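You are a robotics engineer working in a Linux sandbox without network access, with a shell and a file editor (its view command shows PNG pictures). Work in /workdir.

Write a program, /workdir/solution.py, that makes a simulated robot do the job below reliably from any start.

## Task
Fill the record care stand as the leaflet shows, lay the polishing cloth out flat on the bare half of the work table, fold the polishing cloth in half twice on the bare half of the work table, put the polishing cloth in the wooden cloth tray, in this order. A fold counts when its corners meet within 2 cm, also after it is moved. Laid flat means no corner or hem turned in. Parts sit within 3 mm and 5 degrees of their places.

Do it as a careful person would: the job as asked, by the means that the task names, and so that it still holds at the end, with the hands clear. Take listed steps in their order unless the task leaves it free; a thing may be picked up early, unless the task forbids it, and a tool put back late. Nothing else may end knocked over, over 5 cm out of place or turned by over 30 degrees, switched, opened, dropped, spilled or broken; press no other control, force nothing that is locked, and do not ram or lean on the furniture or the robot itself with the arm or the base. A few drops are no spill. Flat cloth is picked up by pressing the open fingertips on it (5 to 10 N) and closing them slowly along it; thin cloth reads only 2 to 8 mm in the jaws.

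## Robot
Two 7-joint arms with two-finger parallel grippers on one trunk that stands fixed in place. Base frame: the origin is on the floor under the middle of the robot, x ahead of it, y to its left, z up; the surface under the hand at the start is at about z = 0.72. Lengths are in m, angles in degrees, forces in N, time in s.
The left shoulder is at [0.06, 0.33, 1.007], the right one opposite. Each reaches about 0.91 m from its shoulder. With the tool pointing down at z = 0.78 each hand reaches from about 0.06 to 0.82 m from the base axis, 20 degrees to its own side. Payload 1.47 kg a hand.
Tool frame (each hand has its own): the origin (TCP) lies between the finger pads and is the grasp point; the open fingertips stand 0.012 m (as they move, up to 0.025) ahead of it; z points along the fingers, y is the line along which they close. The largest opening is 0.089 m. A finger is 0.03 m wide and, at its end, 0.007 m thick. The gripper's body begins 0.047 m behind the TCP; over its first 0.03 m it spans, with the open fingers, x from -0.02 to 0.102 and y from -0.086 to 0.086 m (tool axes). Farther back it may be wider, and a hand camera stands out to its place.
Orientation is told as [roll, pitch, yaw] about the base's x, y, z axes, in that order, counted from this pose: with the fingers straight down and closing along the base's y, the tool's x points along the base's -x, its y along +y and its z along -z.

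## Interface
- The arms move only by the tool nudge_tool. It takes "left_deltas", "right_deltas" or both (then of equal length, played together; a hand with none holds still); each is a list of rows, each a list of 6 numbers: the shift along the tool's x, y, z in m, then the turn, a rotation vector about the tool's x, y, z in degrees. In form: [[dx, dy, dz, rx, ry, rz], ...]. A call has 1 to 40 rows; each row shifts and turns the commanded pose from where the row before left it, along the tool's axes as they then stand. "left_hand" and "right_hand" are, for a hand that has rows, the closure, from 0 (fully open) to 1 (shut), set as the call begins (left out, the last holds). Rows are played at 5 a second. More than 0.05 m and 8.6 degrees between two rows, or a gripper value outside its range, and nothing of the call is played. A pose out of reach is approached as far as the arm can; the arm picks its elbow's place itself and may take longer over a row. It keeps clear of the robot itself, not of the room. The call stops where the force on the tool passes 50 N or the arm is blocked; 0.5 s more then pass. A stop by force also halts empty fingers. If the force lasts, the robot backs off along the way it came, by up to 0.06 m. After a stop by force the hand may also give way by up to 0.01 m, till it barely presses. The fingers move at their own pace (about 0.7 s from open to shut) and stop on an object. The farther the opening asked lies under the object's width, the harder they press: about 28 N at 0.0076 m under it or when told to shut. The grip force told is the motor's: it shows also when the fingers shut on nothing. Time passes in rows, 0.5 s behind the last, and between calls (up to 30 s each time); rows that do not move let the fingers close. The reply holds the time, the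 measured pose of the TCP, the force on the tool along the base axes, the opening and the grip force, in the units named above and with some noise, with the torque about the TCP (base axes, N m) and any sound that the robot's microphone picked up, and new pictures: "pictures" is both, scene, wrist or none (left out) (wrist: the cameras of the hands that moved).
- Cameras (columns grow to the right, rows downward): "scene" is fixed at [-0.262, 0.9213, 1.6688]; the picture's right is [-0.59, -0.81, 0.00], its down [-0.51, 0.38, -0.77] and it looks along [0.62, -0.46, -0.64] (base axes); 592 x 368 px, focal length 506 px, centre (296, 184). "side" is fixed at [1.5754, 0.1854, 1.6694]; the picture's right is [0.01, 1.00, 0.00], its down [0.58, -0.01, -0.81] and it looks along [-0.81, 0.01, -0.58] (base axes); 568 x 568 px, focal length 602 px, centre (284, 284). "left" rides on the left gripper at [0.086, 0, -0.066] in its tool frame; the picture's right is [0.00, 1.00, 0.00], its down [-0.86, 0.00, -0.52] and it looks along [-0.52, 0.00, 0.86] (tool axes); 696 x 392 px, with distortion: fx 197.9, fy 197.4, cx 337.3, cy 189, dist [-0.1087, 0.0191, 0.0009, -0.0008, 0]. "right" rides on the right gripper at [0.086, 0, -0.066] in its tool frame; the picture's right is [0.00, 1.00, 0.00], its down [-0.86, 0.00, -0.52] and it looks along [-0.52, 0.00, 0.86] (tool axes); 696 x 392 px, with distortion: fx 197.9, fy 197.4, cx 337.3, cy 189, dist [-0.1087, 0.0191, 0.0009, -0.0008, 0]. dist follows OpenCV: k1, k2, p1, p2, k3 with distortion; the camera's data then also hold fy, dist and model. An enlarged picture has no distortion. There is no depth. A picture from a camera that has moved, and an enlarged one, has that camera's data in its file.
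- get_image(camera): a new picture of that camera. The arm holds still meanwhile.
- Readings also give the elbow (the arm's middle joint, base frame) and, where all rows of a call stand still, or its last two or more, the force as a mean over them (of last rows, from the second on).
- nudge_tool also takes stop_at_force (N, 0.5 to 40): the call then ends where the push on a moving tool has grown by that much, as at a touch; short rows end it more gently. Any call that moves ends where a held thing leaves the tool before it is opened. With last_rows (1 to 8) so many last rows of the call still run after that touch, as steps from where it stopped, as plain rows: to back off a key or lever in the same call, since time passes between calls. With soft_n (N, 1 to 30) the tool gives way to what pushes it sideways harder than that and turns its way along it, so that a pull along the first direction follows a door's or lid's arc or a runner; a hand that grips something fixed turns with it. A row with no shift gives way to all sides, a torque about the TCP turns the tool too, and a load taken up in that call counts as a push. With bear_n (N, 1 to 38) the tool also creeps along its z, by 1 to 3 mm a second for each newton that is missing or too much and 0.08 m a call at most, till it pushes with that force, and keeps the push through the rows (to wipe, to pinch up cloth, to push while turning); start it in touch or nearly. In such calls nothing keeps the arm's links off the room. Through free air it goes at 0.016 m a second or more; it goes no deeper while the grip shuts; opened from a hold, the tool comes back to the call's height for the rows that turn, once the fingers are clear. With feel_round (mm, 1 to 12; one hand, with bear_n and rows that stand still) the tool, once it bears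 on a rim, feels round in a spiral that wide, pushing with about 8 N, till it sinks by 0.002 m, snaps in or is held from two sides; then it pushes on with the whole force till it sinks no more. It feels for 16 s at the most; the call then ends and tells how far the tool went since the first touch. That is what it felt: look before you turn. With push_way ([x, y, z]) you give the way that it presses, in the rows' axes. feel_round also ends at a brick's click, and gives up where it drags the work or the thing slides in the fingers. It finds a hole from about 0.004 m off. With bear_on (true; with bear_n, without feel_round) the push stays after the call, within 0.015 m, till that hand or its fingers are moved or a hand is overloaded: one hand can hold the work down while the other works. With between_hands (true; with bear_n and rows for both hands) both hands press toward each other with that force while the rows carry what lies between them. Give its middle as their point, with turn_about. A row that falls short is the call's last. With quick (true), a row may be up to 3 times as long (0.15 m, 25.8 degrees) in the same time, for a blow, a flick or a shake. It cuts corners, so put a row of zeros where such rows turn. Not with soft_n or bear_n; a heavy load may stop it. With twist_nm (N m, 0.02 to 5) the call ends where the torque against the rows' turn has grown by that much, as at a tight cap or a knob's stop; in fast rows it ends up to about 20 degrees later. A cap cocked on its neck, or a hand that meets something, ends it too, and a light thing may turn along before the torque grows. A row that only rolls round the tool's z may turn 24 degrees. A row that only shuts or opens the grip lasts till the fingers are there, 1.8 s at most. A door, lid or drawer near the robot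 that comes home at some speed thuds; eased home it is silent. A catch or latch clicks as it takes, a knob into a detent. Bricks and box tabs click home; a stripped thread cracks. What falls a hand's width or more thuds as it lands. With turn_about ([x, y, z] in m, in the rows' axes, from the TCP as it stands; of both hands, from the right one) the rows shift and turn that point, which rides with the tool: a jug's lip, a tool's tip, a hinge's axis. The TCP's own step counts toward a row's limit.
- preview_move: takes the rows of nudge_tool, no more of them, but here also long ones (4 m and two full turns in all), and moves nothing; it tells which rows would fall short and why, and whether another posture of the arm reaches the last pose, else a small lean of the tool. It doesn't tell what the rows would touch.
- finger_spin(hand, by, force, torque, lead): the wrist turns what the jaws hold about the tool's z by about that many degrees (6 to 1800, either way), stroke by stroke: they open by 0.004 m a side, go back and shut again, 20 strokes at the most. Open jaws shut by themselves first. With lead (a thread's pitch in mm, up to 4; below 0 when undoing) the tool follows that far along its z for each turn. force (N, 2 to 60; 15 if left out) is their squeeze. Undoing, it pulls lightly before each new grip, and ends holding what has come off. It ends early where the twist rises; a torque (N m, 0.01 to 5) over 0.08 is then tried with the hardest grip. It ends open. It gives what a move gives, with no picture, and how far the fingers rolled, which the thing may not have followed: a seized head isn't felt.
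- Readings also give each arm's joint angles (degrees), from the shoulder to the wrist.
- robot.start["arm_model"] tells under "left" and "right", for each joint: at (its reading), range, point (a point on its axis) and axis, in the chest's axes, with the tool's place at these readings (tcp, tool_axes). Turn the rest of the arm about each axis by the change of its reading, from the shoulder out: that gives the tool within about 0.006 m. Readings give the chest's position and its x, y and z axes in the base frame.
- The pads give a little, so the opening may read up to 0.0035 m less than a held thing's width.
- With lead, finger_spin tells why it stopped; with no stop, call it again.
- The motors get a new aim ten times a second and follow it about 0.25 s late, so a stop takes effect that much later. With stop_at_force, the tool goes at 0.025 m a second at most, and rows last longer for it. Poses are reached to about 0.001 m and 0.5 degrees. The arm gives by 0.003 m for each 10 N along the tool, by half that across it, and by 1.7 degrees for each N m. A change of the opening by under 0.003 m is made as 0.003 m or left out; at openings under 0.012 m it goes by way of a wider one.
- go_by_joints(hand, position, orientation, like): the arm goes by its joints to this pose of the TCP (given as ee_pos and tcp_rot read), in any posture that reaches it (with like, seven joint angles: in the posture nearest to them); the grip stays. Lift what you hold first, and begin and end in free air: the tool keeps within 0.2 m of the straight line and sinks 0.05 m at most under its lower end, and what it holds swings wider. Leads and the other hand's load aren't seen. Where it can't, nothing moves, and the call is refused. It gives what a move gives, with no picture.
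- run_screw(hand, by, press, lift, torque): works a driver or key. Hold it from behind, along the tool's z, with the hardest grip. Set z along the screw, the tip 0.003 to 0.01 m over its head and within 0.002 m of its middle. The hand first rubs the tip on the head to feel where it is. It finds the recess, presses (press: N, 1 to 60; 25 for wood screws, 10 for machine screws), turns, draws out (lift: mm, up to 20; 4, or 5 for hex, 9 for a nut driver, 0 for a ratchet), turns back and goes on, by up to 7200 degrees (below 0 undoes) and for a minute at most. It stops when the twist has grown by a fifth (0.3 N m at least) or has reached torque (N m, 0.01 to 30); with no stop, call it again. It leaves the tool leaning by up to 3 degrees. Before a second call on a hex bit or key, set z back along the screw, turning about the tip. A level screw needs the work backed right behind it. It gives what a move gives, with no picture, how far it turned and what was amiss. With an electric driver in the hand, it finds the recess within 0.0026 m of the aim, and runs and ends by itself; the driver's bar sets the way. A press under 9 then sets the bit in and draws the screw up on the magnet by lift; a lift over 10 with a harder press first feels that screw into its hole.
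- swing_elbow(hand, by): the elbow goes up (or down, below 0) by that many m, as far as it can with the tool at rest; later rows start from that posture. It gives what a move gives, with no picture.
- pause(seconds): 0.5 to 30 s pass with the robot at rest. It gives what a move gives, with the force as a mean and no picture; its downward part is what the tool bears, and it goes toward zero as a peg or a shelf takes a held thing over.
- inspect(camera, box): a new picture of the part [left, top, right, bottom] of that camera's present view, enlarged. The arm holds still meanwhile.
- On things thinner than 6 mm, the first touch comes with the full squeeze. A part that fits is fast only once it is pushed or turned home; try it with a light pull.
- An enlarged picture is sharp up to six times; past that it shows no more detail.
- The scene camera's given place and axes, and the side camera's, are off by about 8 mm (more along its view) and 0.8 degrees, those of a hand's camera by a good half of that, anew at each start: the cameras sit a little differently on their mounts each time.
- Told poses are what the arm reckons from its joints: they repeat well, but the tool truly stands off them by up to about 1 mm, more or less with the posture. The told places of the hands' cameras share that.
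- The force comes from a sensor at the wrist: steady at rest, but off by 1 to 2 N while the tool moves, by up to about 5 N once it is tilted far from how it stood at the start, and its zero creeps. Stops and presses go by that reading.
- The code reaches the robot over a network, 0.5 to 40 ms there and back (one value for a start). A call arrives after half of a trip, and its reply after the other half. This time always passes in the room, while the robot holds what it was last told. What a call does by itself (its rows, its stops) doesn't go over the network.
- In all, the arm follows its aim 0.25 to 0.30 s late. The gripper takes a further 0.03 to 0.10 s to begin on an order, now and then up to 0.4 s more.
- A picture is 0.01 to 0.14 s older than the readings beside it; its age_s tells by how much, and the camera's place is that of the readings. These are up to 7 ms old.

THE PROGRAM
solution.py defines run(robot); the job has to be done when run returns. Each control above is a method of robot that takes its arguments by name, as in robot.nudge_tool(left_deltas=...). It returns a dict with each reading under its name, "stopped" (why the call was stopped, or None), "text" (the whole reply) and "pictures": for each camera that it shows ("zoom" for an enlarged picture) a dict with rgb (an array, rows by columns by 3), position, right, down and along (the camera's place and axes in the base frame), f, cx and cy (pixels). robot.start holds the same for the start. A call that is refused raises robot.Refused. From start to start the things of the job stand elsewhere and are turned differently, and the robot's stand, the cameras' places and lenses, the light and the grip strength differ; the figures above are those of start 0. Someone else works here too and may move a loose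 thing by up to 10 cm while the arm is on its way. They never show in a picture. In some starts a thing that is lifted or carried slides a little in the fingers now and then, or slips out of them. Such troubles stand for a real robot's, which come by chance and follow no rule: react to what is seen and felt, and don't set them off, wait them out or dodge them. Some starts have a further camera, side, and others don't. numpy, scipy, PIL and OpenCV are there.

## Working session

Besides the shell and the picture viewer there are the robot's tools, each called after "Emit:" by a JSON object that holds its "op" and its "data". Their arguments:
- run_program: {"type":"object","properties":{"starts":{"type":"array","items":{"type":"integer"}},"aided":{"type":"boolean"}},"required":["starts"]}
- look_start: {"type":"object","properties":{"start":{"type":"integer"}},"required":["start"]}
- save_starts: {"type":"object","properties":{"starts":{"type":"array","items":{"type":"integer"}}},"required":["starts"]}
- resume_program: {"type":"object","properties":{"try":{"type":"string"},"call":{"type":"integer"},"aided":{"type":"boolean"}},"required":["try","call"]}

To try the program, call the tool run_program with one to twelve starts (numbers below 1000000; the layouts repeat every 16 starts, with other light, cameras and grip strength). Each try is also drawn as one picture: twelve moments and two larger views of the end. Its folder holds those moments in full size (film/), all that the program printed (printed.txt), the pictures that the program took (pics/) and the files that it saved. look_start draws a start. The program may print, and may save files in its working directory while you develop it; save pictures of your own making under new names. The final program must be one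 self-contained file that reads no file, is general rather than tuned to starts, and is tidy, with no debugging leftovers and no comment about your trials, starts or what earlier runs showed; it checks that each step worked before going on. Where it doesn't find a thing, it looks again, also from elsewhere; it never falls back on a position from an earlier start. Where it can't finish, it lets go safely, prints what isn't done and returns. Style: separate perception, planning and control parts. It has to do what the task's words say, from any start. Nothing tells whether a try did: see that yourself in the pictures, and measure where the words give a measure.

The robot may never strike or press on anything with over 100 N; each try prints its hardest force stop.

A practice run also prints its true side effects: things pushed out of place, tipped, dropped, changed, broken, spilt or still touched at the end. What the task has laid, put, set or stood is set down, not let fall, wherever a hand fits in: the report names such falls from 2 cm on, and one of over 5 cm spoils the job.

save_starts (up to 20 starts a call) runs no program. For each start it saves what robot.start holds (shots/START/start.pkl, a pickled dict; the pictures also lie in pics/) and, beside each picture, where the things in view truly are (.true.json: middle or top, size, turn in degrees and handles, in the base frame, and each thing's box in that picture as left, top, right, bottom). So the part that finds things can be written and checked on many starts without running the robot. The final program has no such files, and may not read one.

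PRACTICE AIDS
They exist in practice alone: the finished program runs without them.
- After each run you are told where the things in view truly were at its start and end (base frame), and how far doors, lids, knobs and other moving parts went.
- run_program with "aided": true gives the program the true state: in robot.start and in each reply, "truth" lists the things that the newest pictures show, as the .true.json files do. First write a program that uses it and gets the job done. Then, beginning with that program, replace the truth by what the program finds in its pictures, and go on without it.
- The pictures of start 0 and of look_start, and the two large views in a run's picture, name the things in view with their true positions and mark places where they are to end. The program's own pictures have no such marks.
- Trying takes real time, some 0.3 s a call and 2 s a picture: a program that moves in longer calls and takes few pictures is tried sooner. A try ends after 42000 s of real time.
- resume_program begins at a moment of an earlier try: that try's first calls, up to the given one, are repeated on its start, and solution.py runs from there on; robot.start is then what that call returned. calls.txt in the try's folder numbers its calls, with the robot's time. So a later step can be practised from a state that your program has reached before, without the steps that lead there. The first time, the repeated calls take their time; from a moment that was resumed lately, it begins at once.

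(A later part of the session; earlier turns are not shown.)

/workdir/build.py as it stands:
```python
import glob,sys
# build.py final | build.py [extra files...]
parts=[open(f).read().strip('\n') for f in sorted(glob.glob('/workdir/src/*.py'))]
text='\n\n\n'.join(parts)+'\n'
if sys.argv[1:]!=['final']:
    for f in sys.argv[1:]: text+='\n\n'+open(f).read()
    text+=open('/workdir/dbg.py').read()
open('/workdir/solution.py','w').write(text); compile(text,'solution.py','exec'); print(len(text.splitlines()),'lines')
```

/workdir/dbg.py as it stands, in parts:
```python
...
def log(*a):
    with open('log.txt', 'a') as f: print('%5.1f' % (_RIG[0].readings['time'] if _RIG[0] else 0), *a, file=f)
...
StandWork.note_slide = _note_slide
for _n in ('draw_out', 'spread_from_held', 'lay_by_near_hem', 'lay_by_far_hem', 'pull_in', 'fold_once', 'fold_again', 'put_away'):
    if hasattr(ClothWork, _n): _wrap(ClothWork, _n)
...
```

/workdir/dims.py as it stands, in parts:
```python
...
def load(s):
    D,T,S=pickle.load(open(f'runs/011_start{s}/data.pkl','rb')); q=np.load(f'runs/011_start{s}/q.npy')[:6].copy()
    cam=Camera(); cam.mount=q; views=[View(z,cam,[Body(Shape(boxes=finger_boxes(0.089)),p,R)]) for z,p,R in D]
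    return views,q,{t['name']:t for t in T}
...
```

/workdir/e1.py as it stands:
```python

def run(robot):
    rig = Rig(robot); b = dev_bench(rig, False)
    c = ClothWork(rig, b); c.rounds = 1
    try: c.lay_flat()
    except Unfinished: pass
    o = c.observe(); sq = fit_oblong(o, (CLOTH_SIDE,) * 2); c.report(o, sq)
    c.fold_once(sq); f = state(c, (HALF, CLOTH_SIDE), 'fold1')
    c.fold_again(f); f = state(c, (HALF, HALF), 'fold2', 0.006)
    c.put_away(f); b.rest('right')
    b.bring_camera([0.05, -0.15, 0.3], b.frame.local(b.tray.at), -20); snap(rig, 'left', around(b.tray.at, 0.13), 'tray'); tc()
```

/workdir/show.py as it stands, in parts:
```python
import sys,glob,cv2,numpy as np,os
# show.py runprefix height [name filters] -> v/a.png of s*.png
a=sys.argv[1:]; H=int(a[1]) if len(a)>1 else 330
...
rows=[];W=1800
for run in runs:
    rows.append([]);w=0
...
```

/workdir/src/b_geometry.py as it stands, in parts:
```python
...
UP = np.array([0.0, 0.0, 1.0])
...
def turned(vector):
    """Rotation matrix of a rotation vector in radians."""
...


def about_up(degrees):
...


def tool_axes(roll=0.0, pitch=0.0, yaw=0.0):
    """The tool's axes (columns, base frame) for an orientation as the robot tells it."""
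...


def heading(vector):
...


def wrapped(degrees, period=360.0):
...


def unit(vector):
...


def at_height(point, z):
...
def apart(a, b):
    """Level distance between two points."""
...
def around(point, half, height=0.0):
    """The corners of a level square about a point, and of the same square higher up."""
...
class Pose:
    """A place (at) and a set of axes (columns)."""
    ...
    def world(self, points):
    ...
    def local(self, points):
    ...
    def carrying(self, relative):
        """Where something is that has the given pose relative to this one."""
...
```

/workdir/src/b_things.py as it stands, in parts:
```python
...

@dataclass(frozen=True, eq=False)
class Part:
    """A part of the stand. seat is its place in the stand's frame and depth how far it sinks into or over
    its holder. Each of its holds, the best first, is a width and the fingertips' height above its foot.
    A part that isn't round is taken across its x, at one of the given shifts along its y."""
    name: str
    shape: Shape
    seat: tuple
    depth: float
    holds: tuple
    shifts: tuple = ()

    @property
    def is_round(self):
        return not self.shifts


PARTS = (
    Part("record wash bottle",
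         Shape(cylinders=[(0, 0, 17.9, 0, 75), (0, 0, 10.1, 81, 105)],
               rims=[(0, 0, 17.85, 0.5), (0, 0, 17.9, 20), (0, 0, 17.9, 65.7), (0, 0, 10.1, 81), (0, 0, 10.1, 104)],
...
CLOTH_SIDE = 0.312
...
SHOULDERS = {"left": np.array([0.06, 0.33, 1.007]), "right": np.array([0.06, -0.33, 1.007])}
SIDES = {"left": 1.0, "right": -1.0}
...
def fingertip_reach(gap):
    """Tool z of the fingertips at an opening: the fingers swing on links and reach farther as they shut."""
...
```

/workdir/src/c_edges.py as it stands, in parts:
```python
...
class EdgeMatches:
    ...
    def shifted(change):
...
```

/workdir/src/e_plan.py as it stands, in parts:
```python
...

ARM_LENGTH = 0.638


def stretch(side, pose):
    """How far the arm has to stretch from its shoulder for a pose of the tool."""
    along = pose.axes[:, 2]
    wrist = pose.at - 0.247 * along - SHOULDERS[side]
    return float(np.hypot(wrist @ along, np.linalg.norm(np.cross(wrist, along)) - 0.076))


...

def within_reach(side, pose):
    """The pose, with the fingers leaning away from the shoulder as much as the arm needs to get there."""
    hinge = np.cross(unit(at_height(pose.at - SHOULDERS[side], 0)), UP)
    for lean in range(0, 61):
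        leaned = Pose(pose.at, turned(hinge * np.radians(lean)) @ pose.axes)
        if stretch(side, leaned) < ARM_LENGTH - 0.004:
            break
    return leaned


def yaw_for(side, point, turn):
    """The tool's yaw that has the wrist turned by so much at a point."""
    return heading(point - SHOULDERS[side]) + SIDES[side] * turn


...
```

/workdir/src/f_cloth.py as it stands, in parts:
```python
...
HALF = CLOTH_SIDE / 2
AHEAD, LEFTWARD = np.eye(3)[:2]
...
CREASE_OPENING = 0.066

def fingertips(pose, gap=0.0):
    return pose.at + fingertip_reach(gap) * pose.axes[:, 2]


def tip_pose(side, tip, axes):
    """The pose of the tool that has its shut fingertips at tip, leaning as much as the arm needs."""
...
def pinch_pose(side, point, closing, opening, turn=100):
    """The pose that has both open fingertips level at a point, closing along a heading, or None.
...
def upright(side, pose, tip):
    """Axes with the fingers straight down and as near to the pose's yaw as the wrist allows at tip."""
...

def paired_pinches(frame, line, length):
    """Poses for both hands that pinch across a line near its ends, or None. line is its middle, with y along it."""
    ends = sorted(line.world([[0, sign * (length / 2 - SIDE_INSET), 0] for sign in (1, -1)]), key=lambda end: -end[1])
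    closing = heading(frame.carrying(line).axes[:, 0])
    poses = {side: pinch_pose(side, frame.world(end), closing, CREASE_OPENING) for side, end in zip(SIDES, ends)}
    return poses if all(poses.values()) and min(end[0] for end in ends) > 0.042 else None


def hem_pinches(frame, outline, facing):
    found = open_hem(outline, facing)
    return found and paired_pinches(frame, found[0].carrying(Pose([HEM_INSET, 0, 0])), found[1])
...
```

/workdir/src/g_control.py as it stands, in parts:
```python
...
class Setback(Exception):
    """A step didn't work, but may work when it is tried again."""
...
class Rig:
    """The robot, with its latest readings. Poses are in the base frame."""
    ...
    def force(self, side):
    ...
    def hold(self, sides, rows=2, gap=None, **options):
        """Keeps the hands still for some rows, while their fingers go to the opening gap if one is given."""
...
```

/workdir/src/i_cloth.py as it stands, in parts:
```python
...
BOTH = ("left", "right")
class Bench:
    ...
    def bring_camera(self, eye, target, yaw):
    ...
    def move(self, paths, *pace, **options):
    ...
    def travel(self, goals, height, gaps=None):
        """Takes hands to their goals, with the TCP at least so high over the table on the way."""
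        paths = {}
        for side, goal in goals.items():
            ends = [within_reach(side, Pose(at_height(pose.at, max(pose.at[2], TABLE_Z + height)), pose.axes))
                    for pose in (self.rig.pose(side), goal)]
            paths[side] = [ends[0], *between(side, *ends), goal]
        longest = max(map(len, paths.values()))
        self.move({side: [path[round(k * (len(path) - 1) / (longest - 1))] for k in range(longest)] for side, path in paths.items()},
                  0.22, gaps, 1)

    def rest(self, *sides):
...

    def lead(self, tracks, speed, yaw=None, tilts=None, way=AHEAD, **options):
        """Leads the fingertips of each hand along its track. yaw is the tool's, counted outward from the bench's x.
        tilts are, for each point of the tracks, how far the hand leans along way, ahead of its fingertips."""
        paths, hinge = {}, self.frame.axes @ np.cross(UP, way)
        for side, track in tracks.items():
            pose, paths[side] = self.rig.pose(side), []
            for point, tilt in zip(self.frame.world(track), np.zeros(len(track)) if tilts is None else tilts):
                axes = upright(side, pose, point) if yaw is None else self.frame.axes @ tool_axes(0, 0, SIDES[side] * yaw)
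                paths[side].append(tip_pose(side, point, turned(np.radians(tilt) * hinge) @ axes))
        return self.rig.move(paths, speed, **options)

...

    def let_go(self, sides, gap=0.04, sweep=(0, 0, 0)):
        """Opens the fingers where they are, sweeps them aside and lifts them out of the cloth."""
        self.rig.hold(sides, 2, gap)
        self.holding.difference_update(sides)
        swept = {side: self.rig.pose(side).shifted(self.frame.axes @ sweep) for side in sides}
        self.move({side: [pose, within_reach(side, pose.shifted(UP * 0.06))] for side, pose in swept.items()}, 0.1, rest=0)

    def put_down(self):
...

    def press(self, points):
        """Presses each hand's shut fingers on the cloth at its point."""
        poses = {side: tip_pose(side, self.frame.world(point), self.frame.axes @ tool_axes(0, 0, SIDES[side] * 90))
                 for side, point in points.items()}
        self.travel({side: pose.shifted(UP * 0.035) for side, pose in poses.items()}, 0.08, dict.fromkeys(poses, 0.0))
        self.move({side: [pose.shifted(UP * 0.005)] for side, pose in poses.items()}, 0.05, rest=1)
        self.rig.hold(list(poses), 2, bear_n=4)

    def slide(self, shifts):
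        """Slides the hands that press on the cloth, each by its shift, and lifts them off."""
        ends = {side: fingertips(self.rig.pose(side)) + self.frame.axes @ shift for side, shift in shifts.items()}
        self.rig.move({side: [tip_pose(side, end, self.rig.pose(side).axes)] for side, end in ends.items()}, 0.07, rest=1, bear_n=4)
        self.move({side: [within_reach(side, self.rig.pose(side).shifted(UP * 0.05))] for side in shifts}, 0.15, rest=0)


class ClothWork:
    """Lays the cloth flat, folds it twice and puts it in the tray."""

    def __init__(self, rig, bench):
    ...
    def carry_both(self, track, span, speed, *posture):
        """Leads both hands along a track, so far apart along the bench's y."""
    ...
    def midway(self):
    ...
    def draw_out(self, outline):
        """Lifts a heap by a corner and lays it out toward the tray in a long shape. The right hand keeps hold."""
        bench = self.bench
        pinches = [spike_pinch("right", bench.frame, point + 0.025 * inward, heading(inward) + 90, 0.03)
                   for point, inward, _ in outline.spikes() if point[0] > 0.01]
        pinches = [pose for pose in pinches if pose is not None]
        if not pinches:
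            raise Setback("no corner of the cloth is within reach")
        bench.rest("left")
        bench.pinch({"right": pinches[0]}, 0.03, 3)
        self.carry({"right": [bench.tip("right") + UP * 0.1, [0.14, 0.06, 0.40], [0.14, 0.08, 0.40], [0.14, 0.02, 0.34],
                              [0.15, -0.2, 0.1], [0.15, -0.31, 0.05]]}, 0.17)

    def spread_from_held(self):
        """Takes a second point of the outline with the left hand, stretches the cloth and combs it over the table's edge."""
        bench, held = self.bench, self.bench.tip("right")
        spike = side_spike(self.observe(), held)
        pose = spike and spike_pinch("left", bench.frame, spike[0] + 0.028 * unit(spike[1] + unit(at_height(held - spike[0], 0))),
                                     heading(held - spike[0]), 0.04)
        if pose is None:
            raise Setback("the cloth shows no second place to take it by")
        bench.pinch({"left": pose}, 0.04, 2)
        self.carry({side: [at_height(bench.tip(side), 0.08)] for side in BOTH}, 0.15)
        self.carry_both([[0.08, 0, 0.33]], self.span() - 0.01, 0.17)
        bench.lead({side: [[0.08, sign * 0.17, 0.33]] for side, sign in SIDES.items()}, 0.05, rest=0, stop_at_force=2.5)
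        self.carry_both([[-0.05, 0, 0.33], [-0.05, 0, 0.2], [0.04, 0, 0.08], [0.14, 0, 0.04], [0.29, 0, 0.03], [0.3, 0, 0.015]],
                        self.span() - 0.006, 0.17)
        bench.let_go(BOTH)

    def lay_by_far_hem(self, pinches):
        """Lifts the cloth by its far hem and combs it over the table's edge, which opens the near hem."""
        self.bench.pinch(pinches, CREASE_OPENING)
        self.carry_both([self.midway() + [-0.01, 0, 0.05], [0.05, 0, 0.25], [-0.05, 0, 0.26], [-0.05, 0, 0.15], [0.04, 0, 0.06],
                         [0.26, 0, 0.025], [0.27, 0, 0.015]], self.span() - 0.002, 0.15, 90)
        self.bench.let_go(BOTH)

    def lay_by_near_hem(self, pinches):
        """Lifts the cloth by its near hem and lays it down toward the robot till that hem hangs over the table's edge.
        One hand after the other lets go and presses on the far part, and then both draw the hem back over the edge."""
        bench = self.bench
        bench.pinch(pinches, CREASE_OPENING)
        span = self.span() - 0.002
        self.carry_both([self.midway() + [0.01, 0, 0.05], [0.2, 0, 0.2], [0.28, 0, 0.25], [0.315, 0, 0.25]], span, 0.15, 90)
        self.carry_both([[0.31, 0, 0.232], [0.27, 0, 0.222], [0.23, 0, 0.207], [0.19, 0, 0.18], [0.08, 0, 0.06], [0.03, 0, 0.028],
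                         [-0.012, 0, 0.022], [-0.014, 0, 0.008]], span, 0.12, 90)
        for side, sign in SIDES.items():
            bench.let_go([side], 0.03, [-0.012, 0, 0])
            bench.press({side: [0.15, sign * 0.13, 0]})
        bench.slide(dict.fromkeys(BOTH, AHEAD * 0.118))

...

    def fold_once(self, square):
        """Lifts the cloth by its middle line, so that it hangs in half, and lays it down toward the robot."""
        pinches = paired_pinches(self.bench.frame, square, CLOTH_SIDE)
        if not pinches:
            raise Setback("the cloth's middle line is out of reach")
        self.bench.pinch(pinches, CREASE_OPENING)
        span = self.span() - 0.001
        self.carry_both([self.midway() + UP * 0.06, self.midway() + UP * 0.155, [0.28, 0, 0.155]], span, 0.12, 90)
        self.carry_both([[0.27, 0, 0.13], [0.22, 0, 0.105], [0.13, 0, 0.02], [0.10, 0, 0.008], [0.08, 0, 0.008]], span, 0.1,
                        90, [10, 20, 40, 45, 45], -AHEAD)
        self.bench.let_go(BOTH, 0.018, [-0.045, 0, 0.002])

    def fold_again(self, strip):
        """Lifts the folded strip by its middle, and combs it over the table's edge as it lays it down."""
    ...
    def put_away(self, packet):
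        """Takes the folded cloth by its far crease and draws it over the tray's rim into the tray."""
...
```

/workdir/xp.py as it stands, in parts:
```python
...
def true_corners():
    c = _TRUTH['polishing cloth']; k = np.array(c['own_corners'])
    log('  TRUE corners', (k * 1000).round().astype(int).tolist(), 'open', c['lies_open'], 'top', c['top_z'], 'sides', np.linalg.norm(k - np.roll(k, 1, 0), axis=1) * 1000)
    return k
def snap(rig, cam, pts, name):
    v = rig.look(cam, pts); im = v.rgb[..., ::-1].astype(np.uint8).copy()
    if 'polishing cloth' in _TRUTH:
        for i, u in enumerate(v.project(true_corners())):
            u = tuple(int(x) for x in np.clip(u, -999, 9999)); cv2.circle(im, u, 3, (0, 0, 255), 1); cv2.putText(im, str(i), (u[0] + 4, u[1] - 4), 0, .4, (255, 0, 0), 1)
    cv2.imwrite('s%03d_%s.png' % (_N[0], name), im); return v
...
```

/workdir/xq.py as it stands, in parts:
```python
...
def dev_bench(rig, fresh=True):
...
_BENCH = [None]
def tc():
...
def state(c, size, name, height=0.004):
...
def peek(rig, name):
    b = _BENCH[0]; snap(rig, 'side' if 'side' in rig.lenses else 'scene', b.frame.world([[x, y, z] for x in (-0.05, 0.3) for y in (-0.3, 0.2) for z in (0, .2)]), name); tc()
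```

```bash
cd /workdir; grep -v " look \|File\|\^\^" runs/030_start8/log.txt | sed -e "s/ F\[[^]]*\]//g" -e 's/  */ /g; s/\. / /g' | cut -c1-330; python show.py 030 420
```

```text
 95.2 #1 nudge 2 r [ 360.3 -359.7 1049.8] [ 0.1 0 -50 ] gap 40.0 g0 
 96.2 #2 nudge 2 {'left_hand': 1.0} l [ 520.9 146.4 1069.1] [ 0.2 3.8 -0.1] gap 0.0 g23 
 96.2 SEEN area 0.79 sq [237.7 33.2] -11.1 sides [-2.1 -3.1 52.2 -4.1] [ 0.5 31 75.8 63.6] corners [ 0.9 51.4 82.5 2.7] hems [True, False] flat False
 96.2 TRUE [[55, -92, 1], [117, 215, 1], [250, 147, 7], [259, -125, 18]] open 0.77 top 23 sides [207.5 313.4 150 272.3]
 96.2 > lay_by_near_hem
100.7 #4 nudge 19 {'left_hand': 0.26, 'right_hand': 0.26} l [533.2 323.4 772.3] [ 0.1 0.1 78.2] gap 65.9 g0 r [480.3 72.1 772.3] [ -0.3 -0.3 -101.4] gap 65.9 g0 
102.5 #5 nudge 6 l [534 323 743.2] [ 0 0.1 78.6] gap 65.9 g0 r [482.6 72.8 742.5] [ 0.1 0.1 -101.4] gap 65.9 g0 
103.4 #6 nudge 2 {'bear_n': 7} l [534.3 323 740.4] [ 0 0.1 78.7] gap 66.4 g2 r [483.3 73.6 740.7] [ 0.1 0.2 -101.3] gap 66.4 g2 
109.2 #7 nudge 2 {'left_hand': 1.0, 'right_hand': 1.0, 'bear_n': 7} l [534.9 323.1 745.9] [-0.1 0.1 78.6] gap 11.6 g27 r [483 74.3 746 ] [ 0.2 0.3 -101.4] gap 2.4 g5 
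112.9 #8 nudge 16 l [684.9 272.6 989.9] [ 0.2 0 89.7] gap 11.6 g26 r [680.8 16.7 988.4] [ 9.3 5 -89.8] gap 2.4 g5 
117.9 #9 nudge 22 l [356.6 271.5 752.3] [-0.2 0.2 90.2] gap 11.6 g27 r [356.2 22.3 751.7] [ 0.2 0.2 -90.1] gap 2.4 g5 
119.2 #10 nudge 2 {'left_hand': 0.66} l [356.5 271.6 752.3] [-0.2 0.2 90.2] gap 30.4 g0 
121.0 #11 nudge 6 l [344.9 271.8 812.5] [-0.2 0.2 90.2] gap 30.4 g0 
123.1 #12 nudge 8 {'left_hand': 1.0} l [520.5 275.8 778.6] [-0.1 0.1 89.8] gap 0.0 g20 
124.9 #13 nudge 6 l [520.7 276.1 749.2] [ 0.4 -0.5 89.7] gap 0.0 g20 
125.8 #14 nudge 2 {'bear_n': 4} l [520.3 275.9 746.7] [ 0.3 -0.5 89.7] gap 0.0 g20 
127.0 #15 nudge 2 {'right_hand': 0.66} r [356.3 22.2 751.7] [ 0.2 0.1 -90.1] gap 30.4 g0 
128.7 #16 nudge 6 r [344.1 21.9 811.5] [ 0.3 0.2 -90.1] gap 30.4 g0 
130.9 #17 nudge 8 {'right_hand': 1.0} r [519.7 16.4 779.1] [ 0 0.1 -90.1] gap 0.0 g20 
132.6 #18 nudge 6 r [519.4 16.6 749.5] [ 0.1 0.1 -90.1] gap 0.0 g20 
133.6 #19 nudge 2 {'bear_n': 4} r [519.5 16.5 746.1] [ 0.1 0.1 -90.1] gap 0.0 g20 
136.5 #20 nudge 12 {'bear_n': 4} l [638.6 275.9 745.1] [ 0.3 -0.5 89.7] gap 0.0 g20 r [638.3 16.5 745.6] [ 0.2 0.1 -90.1] gap 0.0 g20 
137.8 #21 nudge 4 l [638.6 276.1 793.4] [ 0.3 -0.5 89.7] gap 0.0 g21 r [637.7 15.6 792.6] [ 0 0.1 -90.2] gap 0.0 g20 
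141.8 #22 nudge 17 r [ 359.5 -357.9 1051.9] [ -0.1 -0.1 -50.2] gap 0.0 g20 
145.8 #23 nudge 17 {'left_hand': 1.0} l [ 520.3 147.8 1069.3] [-0.3 3.5 -0.3] gap 0.0 g20 
145.8 SEEN area 0.99 sq [180 -1.1] 0.0 sides [-2 -3.7 -4 -9 ] [15 6.1 17.6 2.6] corners [ 3.6 9.6 5.9 17.3] hems [True, False] flat False
145.8 TRUE [[28, -155, 3], [46, 155, 1], [338, 150, 1], [338, -149, 1]] open 0.97 top 16 sides [310 310.6 292.1 299 ]
145.8 > fold_once
150.7 #25 nudge 21 {'left_hand': 0.26, 'right_hand': 0.26} l [549.5 273.5 773.4] [ 0.1 0.1 89.7] gap 65.9 g0 r [548.1 17 774.3] [ 0.1 -0.1 -90 ] gap 65.9 g0 
152.6 #26 nudge 7 l [550.1 273.2 742.9] [ 0.1 0.1 90.2] gap 65.9 g0 r [550.2 17 742.5] [ 0.1 -0.1 -90 ] gap 65.9 g0 
153.6 #27 nudge 2 {'bear_n': 7} l [551.1 273.2 740.2] [ 0.1 0 90.2] gap 66.8 g1 r [550.9 17.5 740.8] [ 0.1 -0.1 -89.9] gap 66.8 g2 
159.3 #28 nudge 2 {'left_hand': 1.0, 'right_hand': 1.0, 'bear_n': 7} l [552.3 273.7 745.4] [-0.2 0 90.1] gap 2.8 g8 r [551.2 19.3 745.8] [ 0.2 0 -90.1] gap 2.4 g7 
162.9 #29 nudge 15 l [649.4 272.2 894.3] [ 0.2 0.1 90 ] gap 2.8 g8 r [649.1 17.2 892.9] [ -0.4 0 -90.1] gap 2.4 g7 
167.0 #30 nudge 18 l [433 275.2 745.2] [-45.1 -0.1 89.6] gap 2.8 g8 r [433.4 20.1 745.2] [ 45.1 0.1 -90.2] gap 2.4 g7 
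168.2 #31 nudge 2 {'left_hand': 0.8, 'right_hand': 0.8} l [433.6 275 746.5] [-45.2 0 89.7] gap 17.6 g0 r [434.1 20.3 746.8] [ 45.2 0.1 -90.3] gap 18.1 g0 
170.6 #32 nudge 8 l [387.6 275.1 807 ] [-45.1 0 89.6] gap 18.1 g0 r [388.4 20.6 807.5] [ 45 0.1 -90.2] gap 18.3 g0 
174.2 #33 nudge 15 r [ 359.3 -359.6 1049.9] [ 0.2 0.1 -49.9] gap 18.3 g0 
174.9 #34 nudge 19 {'left_hand': 1.0} l [388.1 275.2 808.4] [-45.1 0 89.6] gap 0.0 g22 
174.9 SHORT time: 174.9 left_ee_pos: [0.3881, 0.2752, 0.8084] left_tcp_rot: [-45.1, 0.0, 89.6] left_wrist_force: [0.2, -0.2, 0.2] left_wrist_torque: [0.03, 0.02, 0.02] left_finger_gap: 0.0 left_grip_force: 22.5 left_joint angles: [36.4, 13.3, -12.7, 181.2, 17.3, -57.3, -8 [36.4, 13.3, -12.7, 181.2, 17.3, -57.3, -80.3] [56.5, -52
174.9 Traceback (most recent call last):
 try: _run(robot)
 c.fold_once(sq); f = state(c, (HALF, CLOTH_SIDE), 'fold1')
 o = c.observe(height=height); f = fit_oblong(o, size); sg = side_gaps(o, f, size) * 1000
 self.bring_camera(eye, [0.145, 0, 0], yaw)
 self.travel({"left": pose}, 0.16, {"left": 0.0})
 self.move({side: [path[round(k * (len(path) - 1) / (longest - 1))] for k in range(longest)] for side, path in paths.items()},
 0.22, gaps, 1)
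 raise Setback(stopped)
<run_path>.Setback: the arm fell short of its goal

174.9 done real 1576
```

View /workdir/v/a.png

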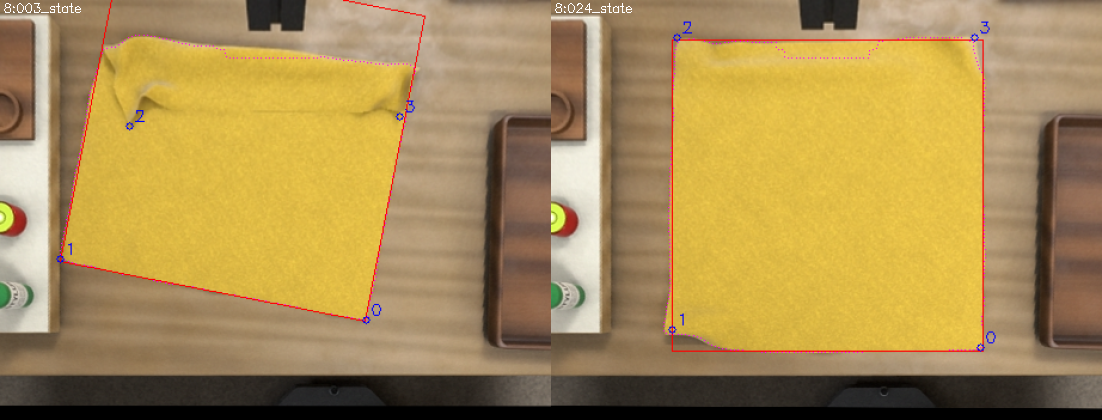

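```bash
cd /workdir && python - <<'E'
p='src/e_plan.py'; s=open(p).read()
a=s.index('def within_reach'); b=s.index('def yaw_for')
s=s[:a]+'''def is_cramped(side, pose):
    """Whether the wrist is so near the shoulder that the elbow is at its stop."""
    return np.linalg.norm(pose.at - WRIST_LENGTH * pose.axes[:, 2] - SHOULDERS[side]) < 0.215


def within_reach(side, pose):
    """The pose, with the fingers leaning away from the shoulder, or toward it, as much as the arm needs to get there."""
    hinge = np.cross(unit(at_height(pose.at - SHOULDERS[side], 0)), UP) * (-1 if is_cramped(side, pose) else 1)
    for lean in range(0, 61):
        leaned = Pose(pose.at, turned(hinge * np.radians(lean)) @ pose.axes)
        if stretch(side, leaned) < ARM_LENGTH - 0.004 and not is_cramped(side, leaned):
            break
    return leaned


'''+s[b:]
s=s.replace('ARM_LENGTH = 0.638\n','ARM_LENGTH = 0.638\nWRIST_LENGTH = 0.247\n').replace('pose.at - 0.247 * along','pose.at - WRIST_LENGTH * along')
open(p,'w').write(s)
p='src/i_cloth.py'; s=open(p).read()
s=s.replace('''        swept = {side: self.rig.pose(side).shifted(self.frame.axes @ sweep) for side in sides}
        self.move({side: [pose, within_reach(side, pose.shifted(UP * 0.06))] for side, pose in swept.items()}, 0.1, rest=0)
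''','''        paths = {}
        for side in sides:
            pose = self.rig.pose(side)
            tip = fingertips(pose) + self.frame.axes @ sweep
            paths[side] = [tip_pose(side, tip, pose.axes), tip_pose(side, tip + UP * 0.06, upright(side, pose, tip))]
        self.move(paths, 0.1, rest=0)
''')
s=s.replace("[-0.045, 0, 0.002]","[-0.035, 0, 0.002]").replace('AHEAD * 0.118','AHEAD * 0.11').replace("self.bring_camera(eye, [0.145, 0, 0], yaw)","self.bring_camera(eye, [0.2, 0, 0], yaw)")
open(p,'w').write(s)
open('e1.py','w').write('''
def run(robot):
    rig = Rig(robot); b = dev_bench(rig, False)
    c = ClothWork(rig, b)
    b.let_go(BOTH, 0.018, [-0.035, 0, 0.002]); f = state(c, (HALF, CLOTH_SIDE), 'fold1')
    c.fold_again(f); f = state(c, (HALF, HALF), 'fold2', 0.006)
    c.put_away(f); b.rest('right')
    b.bring_camera([0.05, -0.15, 0.3], b.frame.local(b.tray.at), -20); snap(rig, 'left', around(b.tray.at, 0.13), 'tray'); tc()
''')
E
python build.py xp.py xq.py e1.py; tail -8 runs/030_start8/calls.txt | cut -c1-200
```

```text
1927 lines
71 153.6 s nudge_tool
72 159.3 s nudge_tool
73 162.9 s nudge_tool
74 167.0 s nudge_tool
75 168.2 s nudge_tool
76 170.6 s nudge_tool
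77 174.2 s nudge_tool
78 174.9 s nudge_tool
```

Emit:
{"op": "resume_program", "data": {"try": "030_start8", "call": 74, "aided": true}}

```text
start 8: the program ran to its end; ended at 248 s after 30 calls; force stops 0; side effects: none; picture: runs/031_start8/film.png
truly, at the start (base frame, m): record wash bottle middle [0.53, 0.565, 0.8], turned -90.0 degrees; stylus fluid vial middle [0.45, 0.385, 0.78], turned -90.0 degrees; record weight middle [0.525, 0.48, 0.766], turned -90.0 degrees; single adaptor middle [0.448, 0.446, 0.754], turned -90.0 degrees; velvet record brush middle [0.447, 0.546, 0.763], turned -86.0 degrees; bubble level middle [0.52, 0.395, 0.757], turned -90.0 degrees; polishing cloth middle [0.554, 0.185, 0.742], its own corners [[0.574, 0.163, 0.721], [0.636, 0.118, 0.725], [0.55, 0.224, 0.721], [0.448, 0.206, 0.721]], 21% lying open; bare half of the work table top [0.65, 0.41, 0.72], turned -90.0 degrees; tray top [0.509, -0.18, 0.725], turned -92.0 degrees; wooden cloth tray middle [0.509, -0.18, 0.731], turned -92.0 degrees; cream care board middle [0.565, 0.48, 0.734], turned -90.0 degrees
truly, at the end (base frame, m): record wash bottle middle [0.53, 0.565, 0.8], turned -90.0 degrees; stylus fluid vial middle [0.45, 0.385, 0.78], turned -90.0 degrees; record weight middle [0.525, 0.48, 0.766], turned -90.0 degrees; single adaptor middle [0.448, 0.446, 0.754], turned -90.0 degrees; velvet record brush middle [0.447, 0.546, 0.763], turned -86.0 degrees; bubble level middle [0.52, 0.395, 0.757], turned -90.0 degrees; polishing cloth middle [0.516, -0.165, 0.729], its own corners [[0.593, -0.088, 0.732], [0.568, -0.081, 0.734], [0.604, -0.12, 0.726], [0.592, -0.085, 0.73]], 27% lying open; bare half of the work table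 top [0.65, 0.41, 0.72], turned -90.0 degrees; tray top [0.509, -0.18, 0.725], turned -92.0 degrees; wooden cloth tray middle [0.509, -0.18, 0.731], turned -92.0 degrees; pin badge middle [0.748, -0.259, 0.727], turned -97.0 degrees; badge tray middle [0.72, -0.31, 0.732], turned -90.0 degrees; badge press plunger middle [0.92, -0.09, 0.857], slid to -0.0 (shut 0.0, open 0.031); pin badge middle [0.747, -0.31, 0.727], turned -96.0 degrees
truly, parts that move: badge press plunger slides from 0 (shut) to 31 (open) mm: -0 at the start, -0 to -0 on the way, -0 at the end; badge die slide slides from 0 (shut) to 100 (open) mm: 0 at the start, 0 to 0 on the way, 0 at the end
```

```bash
cd /workdir && cat > ll.sh <<'E'
#!/bin/bash
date; grep -hv " look \|File\|\^\^" runs/$1*/log.txt | sed -e "s/ F\[[^]]*\]//g" -e "s/'[a-z]*_hand': [0-9.]*,\? \?//g" -e 's/  */ /g; s/\. / /g; s/nudge //; s/{} //' | cut -c1-${2:-200}
E
chmod +x ll.sh; ./ll.sh 031; python show.py 031 420
```

```text
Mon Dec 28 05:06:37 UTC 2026
168.2 #1 2 l [433.7 274.9 746.4] [-45.2 0 89.7] gap 17.6 g0 r [434.1 20.3 746.9] [ 45.2 0.1 -90.3] gap 18.1 g0 
171.8 #2 10 l [415.9 274.3 814.7] [ 0 -0.1 89.5] gap 18.1 g0 r [415.3 20.6 814.3] [ 0 -0.1 -90.4] gap 18.3 g0 
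175.3 #3 15 r [ 360.4 -361.4 1049.3] [ 0 0.2 -50 ] gap 18.3 g0 
179.2 #4 17 l [ 531.5 146.8 1078.3] [-0.1 -2.8 0.1] gap 0.0 g22 
179.2 SEEN fold1 area 0.49 [129.7 3.8] -0.8 sides [-2 -3.6 -1.8 -5.4] [13.5 2.9 3.5 -0.7]
179.2 TRUE [[203, -150, 1], [201, 164, 2], [207, 157, 1], [206, -147, 1]] open 0.49 top 24 sides [ 4.2 314 9.3 304 ]
179.2 > fold_again
182.0 #6 10 l [515.7 150.9 775.2] [ 0.1 -0.1 -1 ] gap 64.0 g0 
184.0 #7 7 l [515 150.1 745 ] [ 0.1 -0.1 -0.9] gap 64.0 g0 
184.9 #8 2 {'bear_n': 7} l [515.2 150.2 741.6] [ 0.1 -0.1 -0.9] gap 64.4 g1 
190.7 #9 2 {'bear_n': 7} l [516.2 149.2 746.2] [-0.2 -0.4 -1.2] gap 2.8 g8 
193.6 #10 12 l [516.6 149.8 912 ] [ 0.4 0.3 -1.2] gap 2.8 g8 
197.6 #11 17 l [429.3 206.3 923.9] [ 0.1 0.3 90 ] gap 2.8 g8 
202.5 #12 22 l [531 207 747.2] [40 -0.2 89.7] gap 3.2 g9 
203.9 #13 2 l [531.2 206.7 747.1] [40 -0.2 89.7] gap 25.6 g0 
206.4 #14 10 l [560.2 206.8 818.3] [ 0 -0.1 89.8] gap 25.2 g0 
207.4 #15 2 r [ 359.8 -359.2 1050.1] [ 0.2 -0.2 -50.1] gap 18.3 g0 
211.3 #16 17 l [ 530 146.6 1078.9] [-0.1 -3.2 -0.1] gap 0.0 g20 
211.3 SEEN fold2 area 0.27 [97.2 46.4] 3.1 sides [-24 -13.1 -3.4 -2.2] [1 5.5 1.3 1.5]
211.3 TRUE [[18, 120, 2], [-10, 78, 2], [16, 118, 3], [15, 116, 1]] open 0.27 top 24 sides [ 5.1 51 48.3 3 ]
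211.3 > put_away
214.9 #18 14 l [ 339.3 580.4 1050.3] [ 0.1 0.2 80 ] gap 0.0 g21 
219.2 #19 19 r [520.8 196.4 775.3] [ -0.2 0.2 -86.9] gap 59.6 g0 
221.0 #20 6 r [523.2 195.8 750.6] [ 0.2 0 -86.8] gap 59.6 g0 
221.9 #21 2 {'bear_n': 7} r [523.2 195.6 744.4] [ 0.2 -0.1 -86.8] gap 59.6 g0 
223.7 #22 2 {'bear_n': 7} r [524.4 197.1 747.2] [ 0.5 0.2 -86.9] gap 2.4 g28 
226.6 #23 12 r [523.9 196.1 901.3] [ 1.8 1.6 -86.8] gap 2.4 g28 
230.6 #24 17 r [519.8 -11.3 903.9] [ 0.1 -0.3 178.3] gap 2.4 g28 
235.5 #25 22 r [ 513 -239.8 753.3] [-35 0.1 178 ] gap 2.4 g28 
236.7 #26 2 r [ 513.2 -239.9 753.5] [-35 0.1 178 ] gap 25.6 g0 
238.8 #27 8 r [ 512.9 -246.5 829.1] [ -0.3 0.2 178.1] gap 25.2 g0 
244.0 #28 23 r [ 361.3 -359.6 1050.9] [ 0 0.1 -50.2] gap 25.2 g0 
248.2 #29 18 l [511.8 -36.9 973.5] [ 0.4 -12.9 -20.2] gap 0.0 g20 
248.2 TRUE corners [[593, -88, 732], [568, -81, 734], [604, -120, 726], [592, -85, 730]] open 0.27 top 0.748 sides [ 3.7 26 53.7 37.2]
248.2 TRUE [[224, -234, 12], [199, -227, 14], [235, -266, 6], [223, -231, 10]] open 0.27 top 28 sides [ 3.7 26 53.7 37.2]
248.2 done real 1388
```

View /workdir/v/a.png

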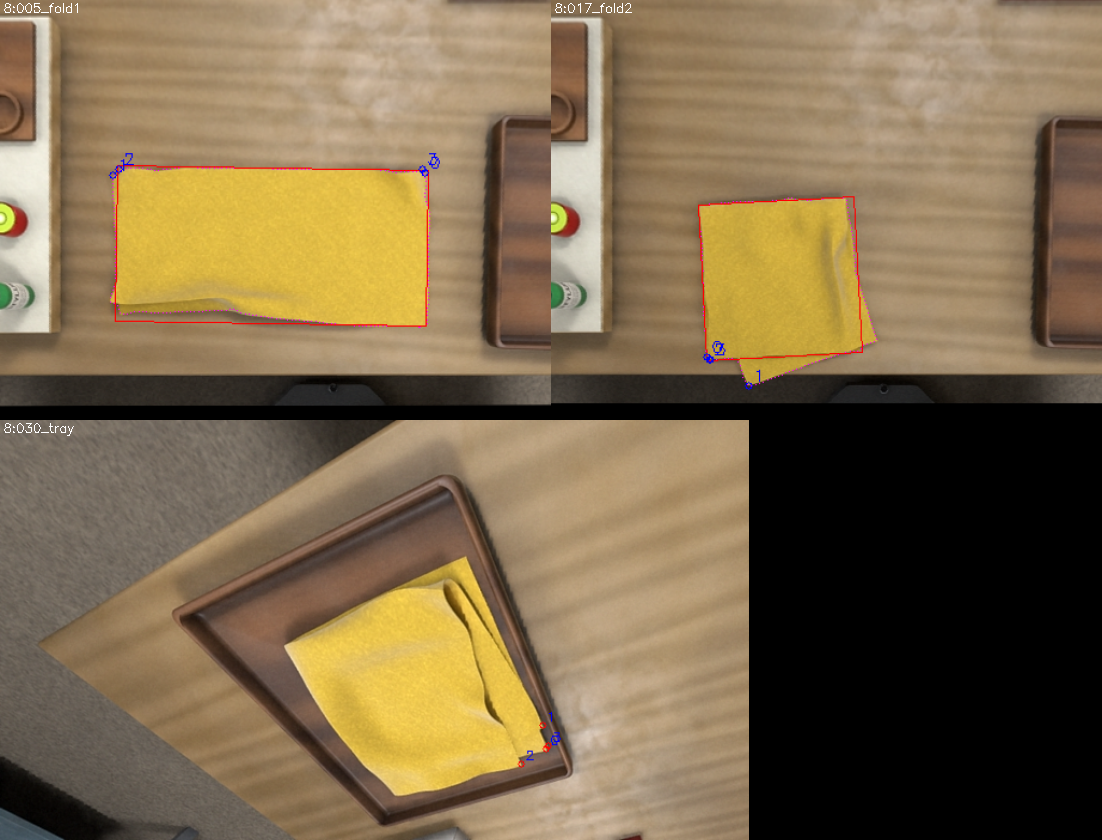

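View /workdir/runs/031_start8/film.png

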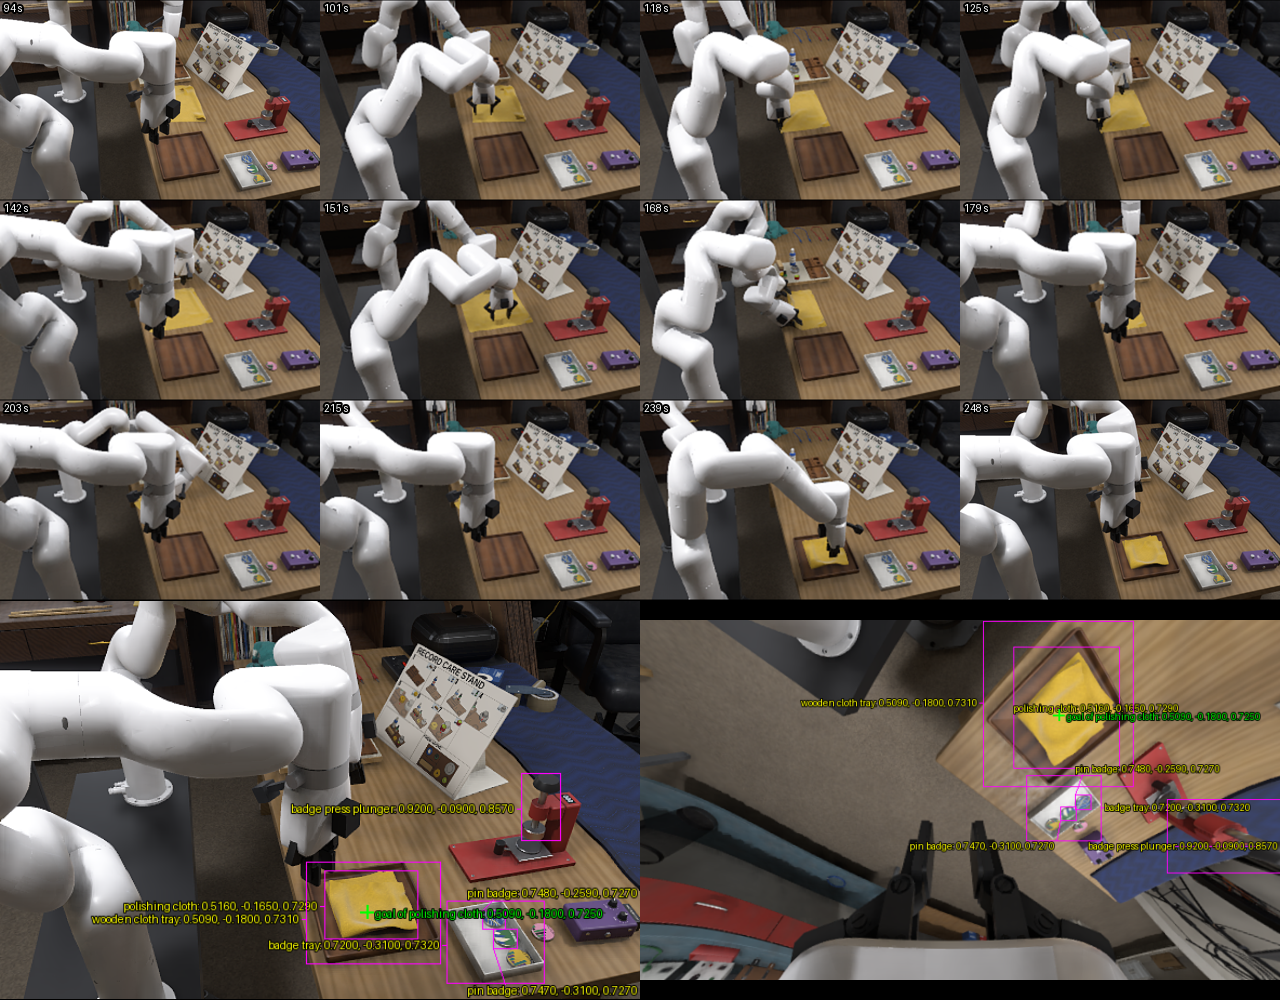

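```bash
cd /workdir && ls runs/031_start8/film; python -c "
import pickle;print(pickle.load(open('cache/lens8.pkl','rb')).keys())"
```

```text
00_94s.png
01_101s.png
02_118s.png
03_125s.png
04_142s.png
05_151s.png
06_168s.png
07_179s.png
08_203s.png
09_215s.png
10_239s.png
11_248s.png
dict_keys(['scene', 'right', 'left', 'side'])
```

```bash
cd /workdir && grep "bear_n" runs/031_start8/log.txt runs/030_start8/log.txt | cut -c1-230 | sed 's/  */ /g' | head -8; python - <<'E'
p='src/i_cloth.py'; s=open(p).read()
a=s.index('    def lead(self'); b=s.index('    def let_go')
s=s[:a]+'''    def lead(self, tracks, speed, stance=None, tilts=None, way=AHEAD, **options):
        """Leads the fingertips of each hand along its track, upright or in a stance.
        tilts are, for each point of the tracks, how far the hand leans along way, ahead of its fingertips."""
        paths, hinge = {}, self.frame.axes @ np.cross(UP, way)
        for side, track in tracks.items():
            pose, paths[side] = self.rig.pose(side), []
            for point, tilt in zip(self.frame.world(track), np.zeros(len(track)) if tilts is None else tilts):
                axes = upright(side, pose, point) if stance is None else self.frame.axes @ stance.axes(side)
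                paths[side].append(tip_pose(side, point, turned(np.radians(tilt) * hinge) @ axes))
        return self.rig.move(paths, speed, **options)

    def touch(self, poses, gap, force, clear=0.003):
        """Brings the fingertips down at each hand's pose till they bear on the cloth."""
        over = {side: pose.shifted(UP * 0.035) for side, pose in poses.items()}
        if len(poses) == 2:
            room = max(0.26 - apart(*(pose.at for pose in poses.values())), 0) / 2 * self.frame.axes[:, 1]
            over = {side: pose.shifted(SIDES[side] * room) for side, pose in over.items()}
        self.travel(over, 0.09, dict.fromkeys(poses, gap))
        self.move({side: [pose.shifted(UP * 0.03), pose.shifted(UP * clear)] for side, pose in poses.items()}, 0.07, rest=1)
        for _ in range(4):
            self.rig.hold(list(poses), 2, bear_n=force)
            if all(self.rig.force(side)[2] > 0.5 * force for side in poses):
                return
        raise Setback("the fingertips don't bear on the cloth")

    def pinch(self, poses, opening, clear=0.003):
        """Presses the open fingertips on the cloth and shuts them along it."""
        self.touch(poses, opening, 7, clear)
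        self.holding.update(poses)
        self.rig.hold(list(poses), 2, 0.0, bear_n=7)

    def open(self, sides, gap):
        self.rig.hold(sides, 2, gap)
        self.holding.difference_update(sides)

'''+s[b:]
s=s.replace('''        self.rig.hold(sides, 2, gap)
        self.holding.difference_update(sides)
        paths = {}''','''        self.open(sides, gap)
        paths = {}''')
a=s.index('    def press(self'); b=s.index('    def slide')
s=s[:a]+'''    def press(self, points):
        """Presses each hand's shut fingers on the cloth at its point."""
        self.touch({side: tip_pose(side, self.frame.world(point), self.frame.axes @ WIDE.axes(side)) for side, point in points.items()},
                   0.0, 4)

    def shift_cloth(self, start, goal):
        """Presses the left hand's open fingers on the cloth and slides and turns it from one pose to another."""
        turn = wrapped(heading(goal.axes[:, 0]) - heading(start.axes[:, 0]))
        shift = self.frame.world(goal.at) - self.frame.world(start.at)
        pose = pinch_pose("left", self.frame.world(start.at), heading(self.frame.carrying(start).axes[:, 1]), 0.08, 110 - turn / 2)
        if pose is None:
            raise Setback("the cloth is out of reach")
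        self.touch({"left": pose}, 0.08, 5)
        pose = self.rig.pose("left")
        self.rig.move({"left": [Pose(pose.at + shift, about_up(turn) @ pose.axes)]}, 0.07, rest=1, bear_n=5)
        self.move({"left": [within_reach("left", self.rig.pose("left").shifted(UP * 0.05))]}, 0.15, rest=0)

'''+s[b:]
s=s.replace("pinches[0]}, 0.03, 3)","pinches[0]}, 0.03, 0.007)").replace("pose}, 0.04, 2)","pose}, 0.04, 0.005)")
s=s.replace("0.15, 90)","0.15, WIDE)").replace("0.12, 90)","0.12, WIDE)")
a=s.index('    def fold_once')
s=s[:a]+'''    def fold(self, middle, width, stance):
        """Lifts the cloth by its middle line, so that it hangs in half, and lays it down toward the robot."""
        bench = self.bench
        pinches = paired_pinches(bench.frame, middle, width, stance)
        if not pinches:
            raise Setback("the cloth's middle line is out of reach")
        bench.pinch(pinches, CREASE_OPENING)
        self.peek('pinched')
        span, rise = self.span() - 0.001, stance.rise * UP
        self.carry_both([self.midway() + UP * 0.06, self.midway() + UP * 0.155, [0.29, 0, 0.155]], span, 0.12, stance)
        self.peek('hang')
        self.carry_both(rise + [[0.28, 0, 0.13], [0.23, 0, 0.105], [0.14, 0, 0.02], [0.115, 0, 0.008], [0.095, 0, 0.008]], span, 0.1,
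                        stance, [10, 20, 35, 40, 40], -AHEAD)
        self.peek('laid')
        bench.open(BOTH, 0.018)
        self.carry_both(rise + [[0.06, 0, 0.01], [0.06, 0, 0.06]], span, 0.1, stance, [40, 10], -AHEAD)
        self.carry_both([[0.08, 0, 0.12]], 0.28, 0.2, stance)

    def put_away(self, packet):
        """Takes the folded cloth by the crease that faces the tray and draws it over the rim into the tray."""
        bench = self.bench
        pose = pinch_pose("right", bench.frame.world(packet.world([0, 0.022 - HALF / 2, 0])),
                          heading(bench.frame.carrying(packet).axes[:, 1]), 0.06)
        if pose is None:
            raise Setback("the folded cloth is out of reach")
        bench.rest("left")
        bench.pinch({"right": pose}, 0.06)
'''
open(p,'w').write(s)

p='src/f_cloth.py'; s=open(p).read()
s=s.replace('''def fingertips(''','''@dataclass
class Stance:
    """How a hand stands over the bench: its yaw, counted outward, and how far its wrist leans to its camera's side."""
    yaw: float
    lean: float = 0.0

    def axes(self, side):
        return tool_axes(0, -self.lean, SIDES[side] * self.yaw)

    @property
    def rise(self):
        """How far the lean keeps the middle of the fingertips off the table."""
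        return 0.015 * np.sin(np.radians(self.lean))


# Hands that work side by side close along the bench's x. To come close they turn their cameras out and lean apart.
WIDE, CLOSE = Stance(90), Stance(270, 15)


def fingertips(''',1)
s=s.replace("def paired_pinches(frame, line, length):","def paired_pinches(frame, line, length, stance=WIDE):")
s=s.replace('''    poses = {side: pinch_pose(side, frame.world(end), closing, CREASE_OPENING) for side, end in zip(SIDES, ends)}
''','''    poses = {side: pinch_pose(side, frame.world(end), closing, CREASE_OPENING) for side, end in zip(SIDES, ends)}
    if stance is CLOSE:
        for side, end in zip(SIDES, ends):
            axes = about_up(closing) @ stance.axes(side)
            poses[side] = Pose(frame.world(end + UP * stance.rise) - fingertip_reach(CREASE_OPENING) * axes[:, 2], axes)
''')
open(p,'w').write(s)
s=open('dbg.py').read().replace("'fold_once', 'fold_again'","'fold'"); open('dbg.py','w').write(s)
s=open('xq.py').read()
s=s.replace("for y in (-0.3, 0.2) for z in (0, .2)]), name); tc()","for y in (-0.13, 0.13) for z in (0, .17)]), name); tc()").replace("for x in (-0.05, 0.3)","for x in (0.05, 0.3)").replace("    b = _BENCH[0]; snap(","    b = _BENCH[0]; snap(")
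s+="ClothWork.peek = lambda self, name: peek(self.rig, name)\n"
s=s.replace("v = rig.look","v = rig.look")
open('xq.py','w').write(s)
s=open('xp.py').read().replace("    log('  TRUE corners'","    0 and log('  TRUE corners'"); open('xp.py','w').write(s)
open('e1.py','w').write('''
def run(robot):
    rig = Rig(robot); b = dev_bench(rig, False)
    c = ClothWork(rig, b)
    f = state(c, (HALF, CLOTH_SIDE), 'fold1')
    b.shift_cloth(f, Pose([0.175, 0, 0], about_up(90))); f = state(c, (CLOTH_SIDE, HALF), 'turned')
    c.fold(f, HALF, CLOSE); f = state(c, (HALF, HALF), 'fold2', 0.004)
''')
E
python build.py xp.py xq.py e1.py
```

```text
runs/031_start8/log.txt:184.9 #8 nudge 2 {'bear_n': 7} l [515.2 150.2 741.6] [ 0.1 -0.1 -0.9] gap 64.4 g1 F[-1. 1.1 4.8] 
runs/031_start8/log.txt:190.7 #9 nudge 2 {'left_hand': 1.0, 'bear_n': 7} l [516.2 149.2 746.2] [-0.2 -0.4 -1.2] gap 2.8 g8 F[ 0.6 -0.3 7. ] 
runs/031_start8/log.txt:221.9 #21 nudge 2 {'bear_n': 7} r [523.2 195.6 744.4] [ 0.2 -0.1 -86.8] gap 59.6 g0 F[0. 0. 0.3] 
runs/031_start8/log.txt:223.7 #22 nudge 2 {'right_hand': 1.0, 'bear_n': 7} r [524.4 197.1 747.2] [ 0.5 0.2 -86.9] gap 2.4 g28 F[-0.3 -0.1 7. ] 
runs/030_start8/log.txt:103.4 #6 nudge 2 {'bear_n': 7} l [534.3 323. 740.4] [ 0. 0.1 78.7] gap 66.4 g2 F[-1.2 0.2 6.2] r [483.3 73.6 740.7] [ 0.1 0.2 -101.3] gap 66.4 g2 F[-0.2 -1.1 5.8] 
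runs/030_start8/log.txt:109.2 #7 nudge 2 {'left_hand': 1.0, 'right_hand': 1.0, 'bear_n': 7} l [534.9 323.1 745.9] [-0.1 0.1 78.6] gap 11.6 g27 F[-1.9 0.1 8. ] r [483. 74.3 746. ] [ 0.2 0.3 -101.4] gap 2.4 g5 F[-0.9 0. 
runs/030_start8/log.txt:125.8 #14 nudge 2 {'bear_n': 4} l [520.3 275.9 746.7] [ 0.3 -0.5 89.7] gap 0.0 g20 F[0.1 0.3 0.2] 
runs/030_start8/log.txt:133.6 #19 nudge 2 {'bear_n': 4} r [519.5 16.5 746.1] [ 0.1 0.1 -90.1] gap 0.0 g20 F[0. 0.1 0. ] 
1958 lines
```

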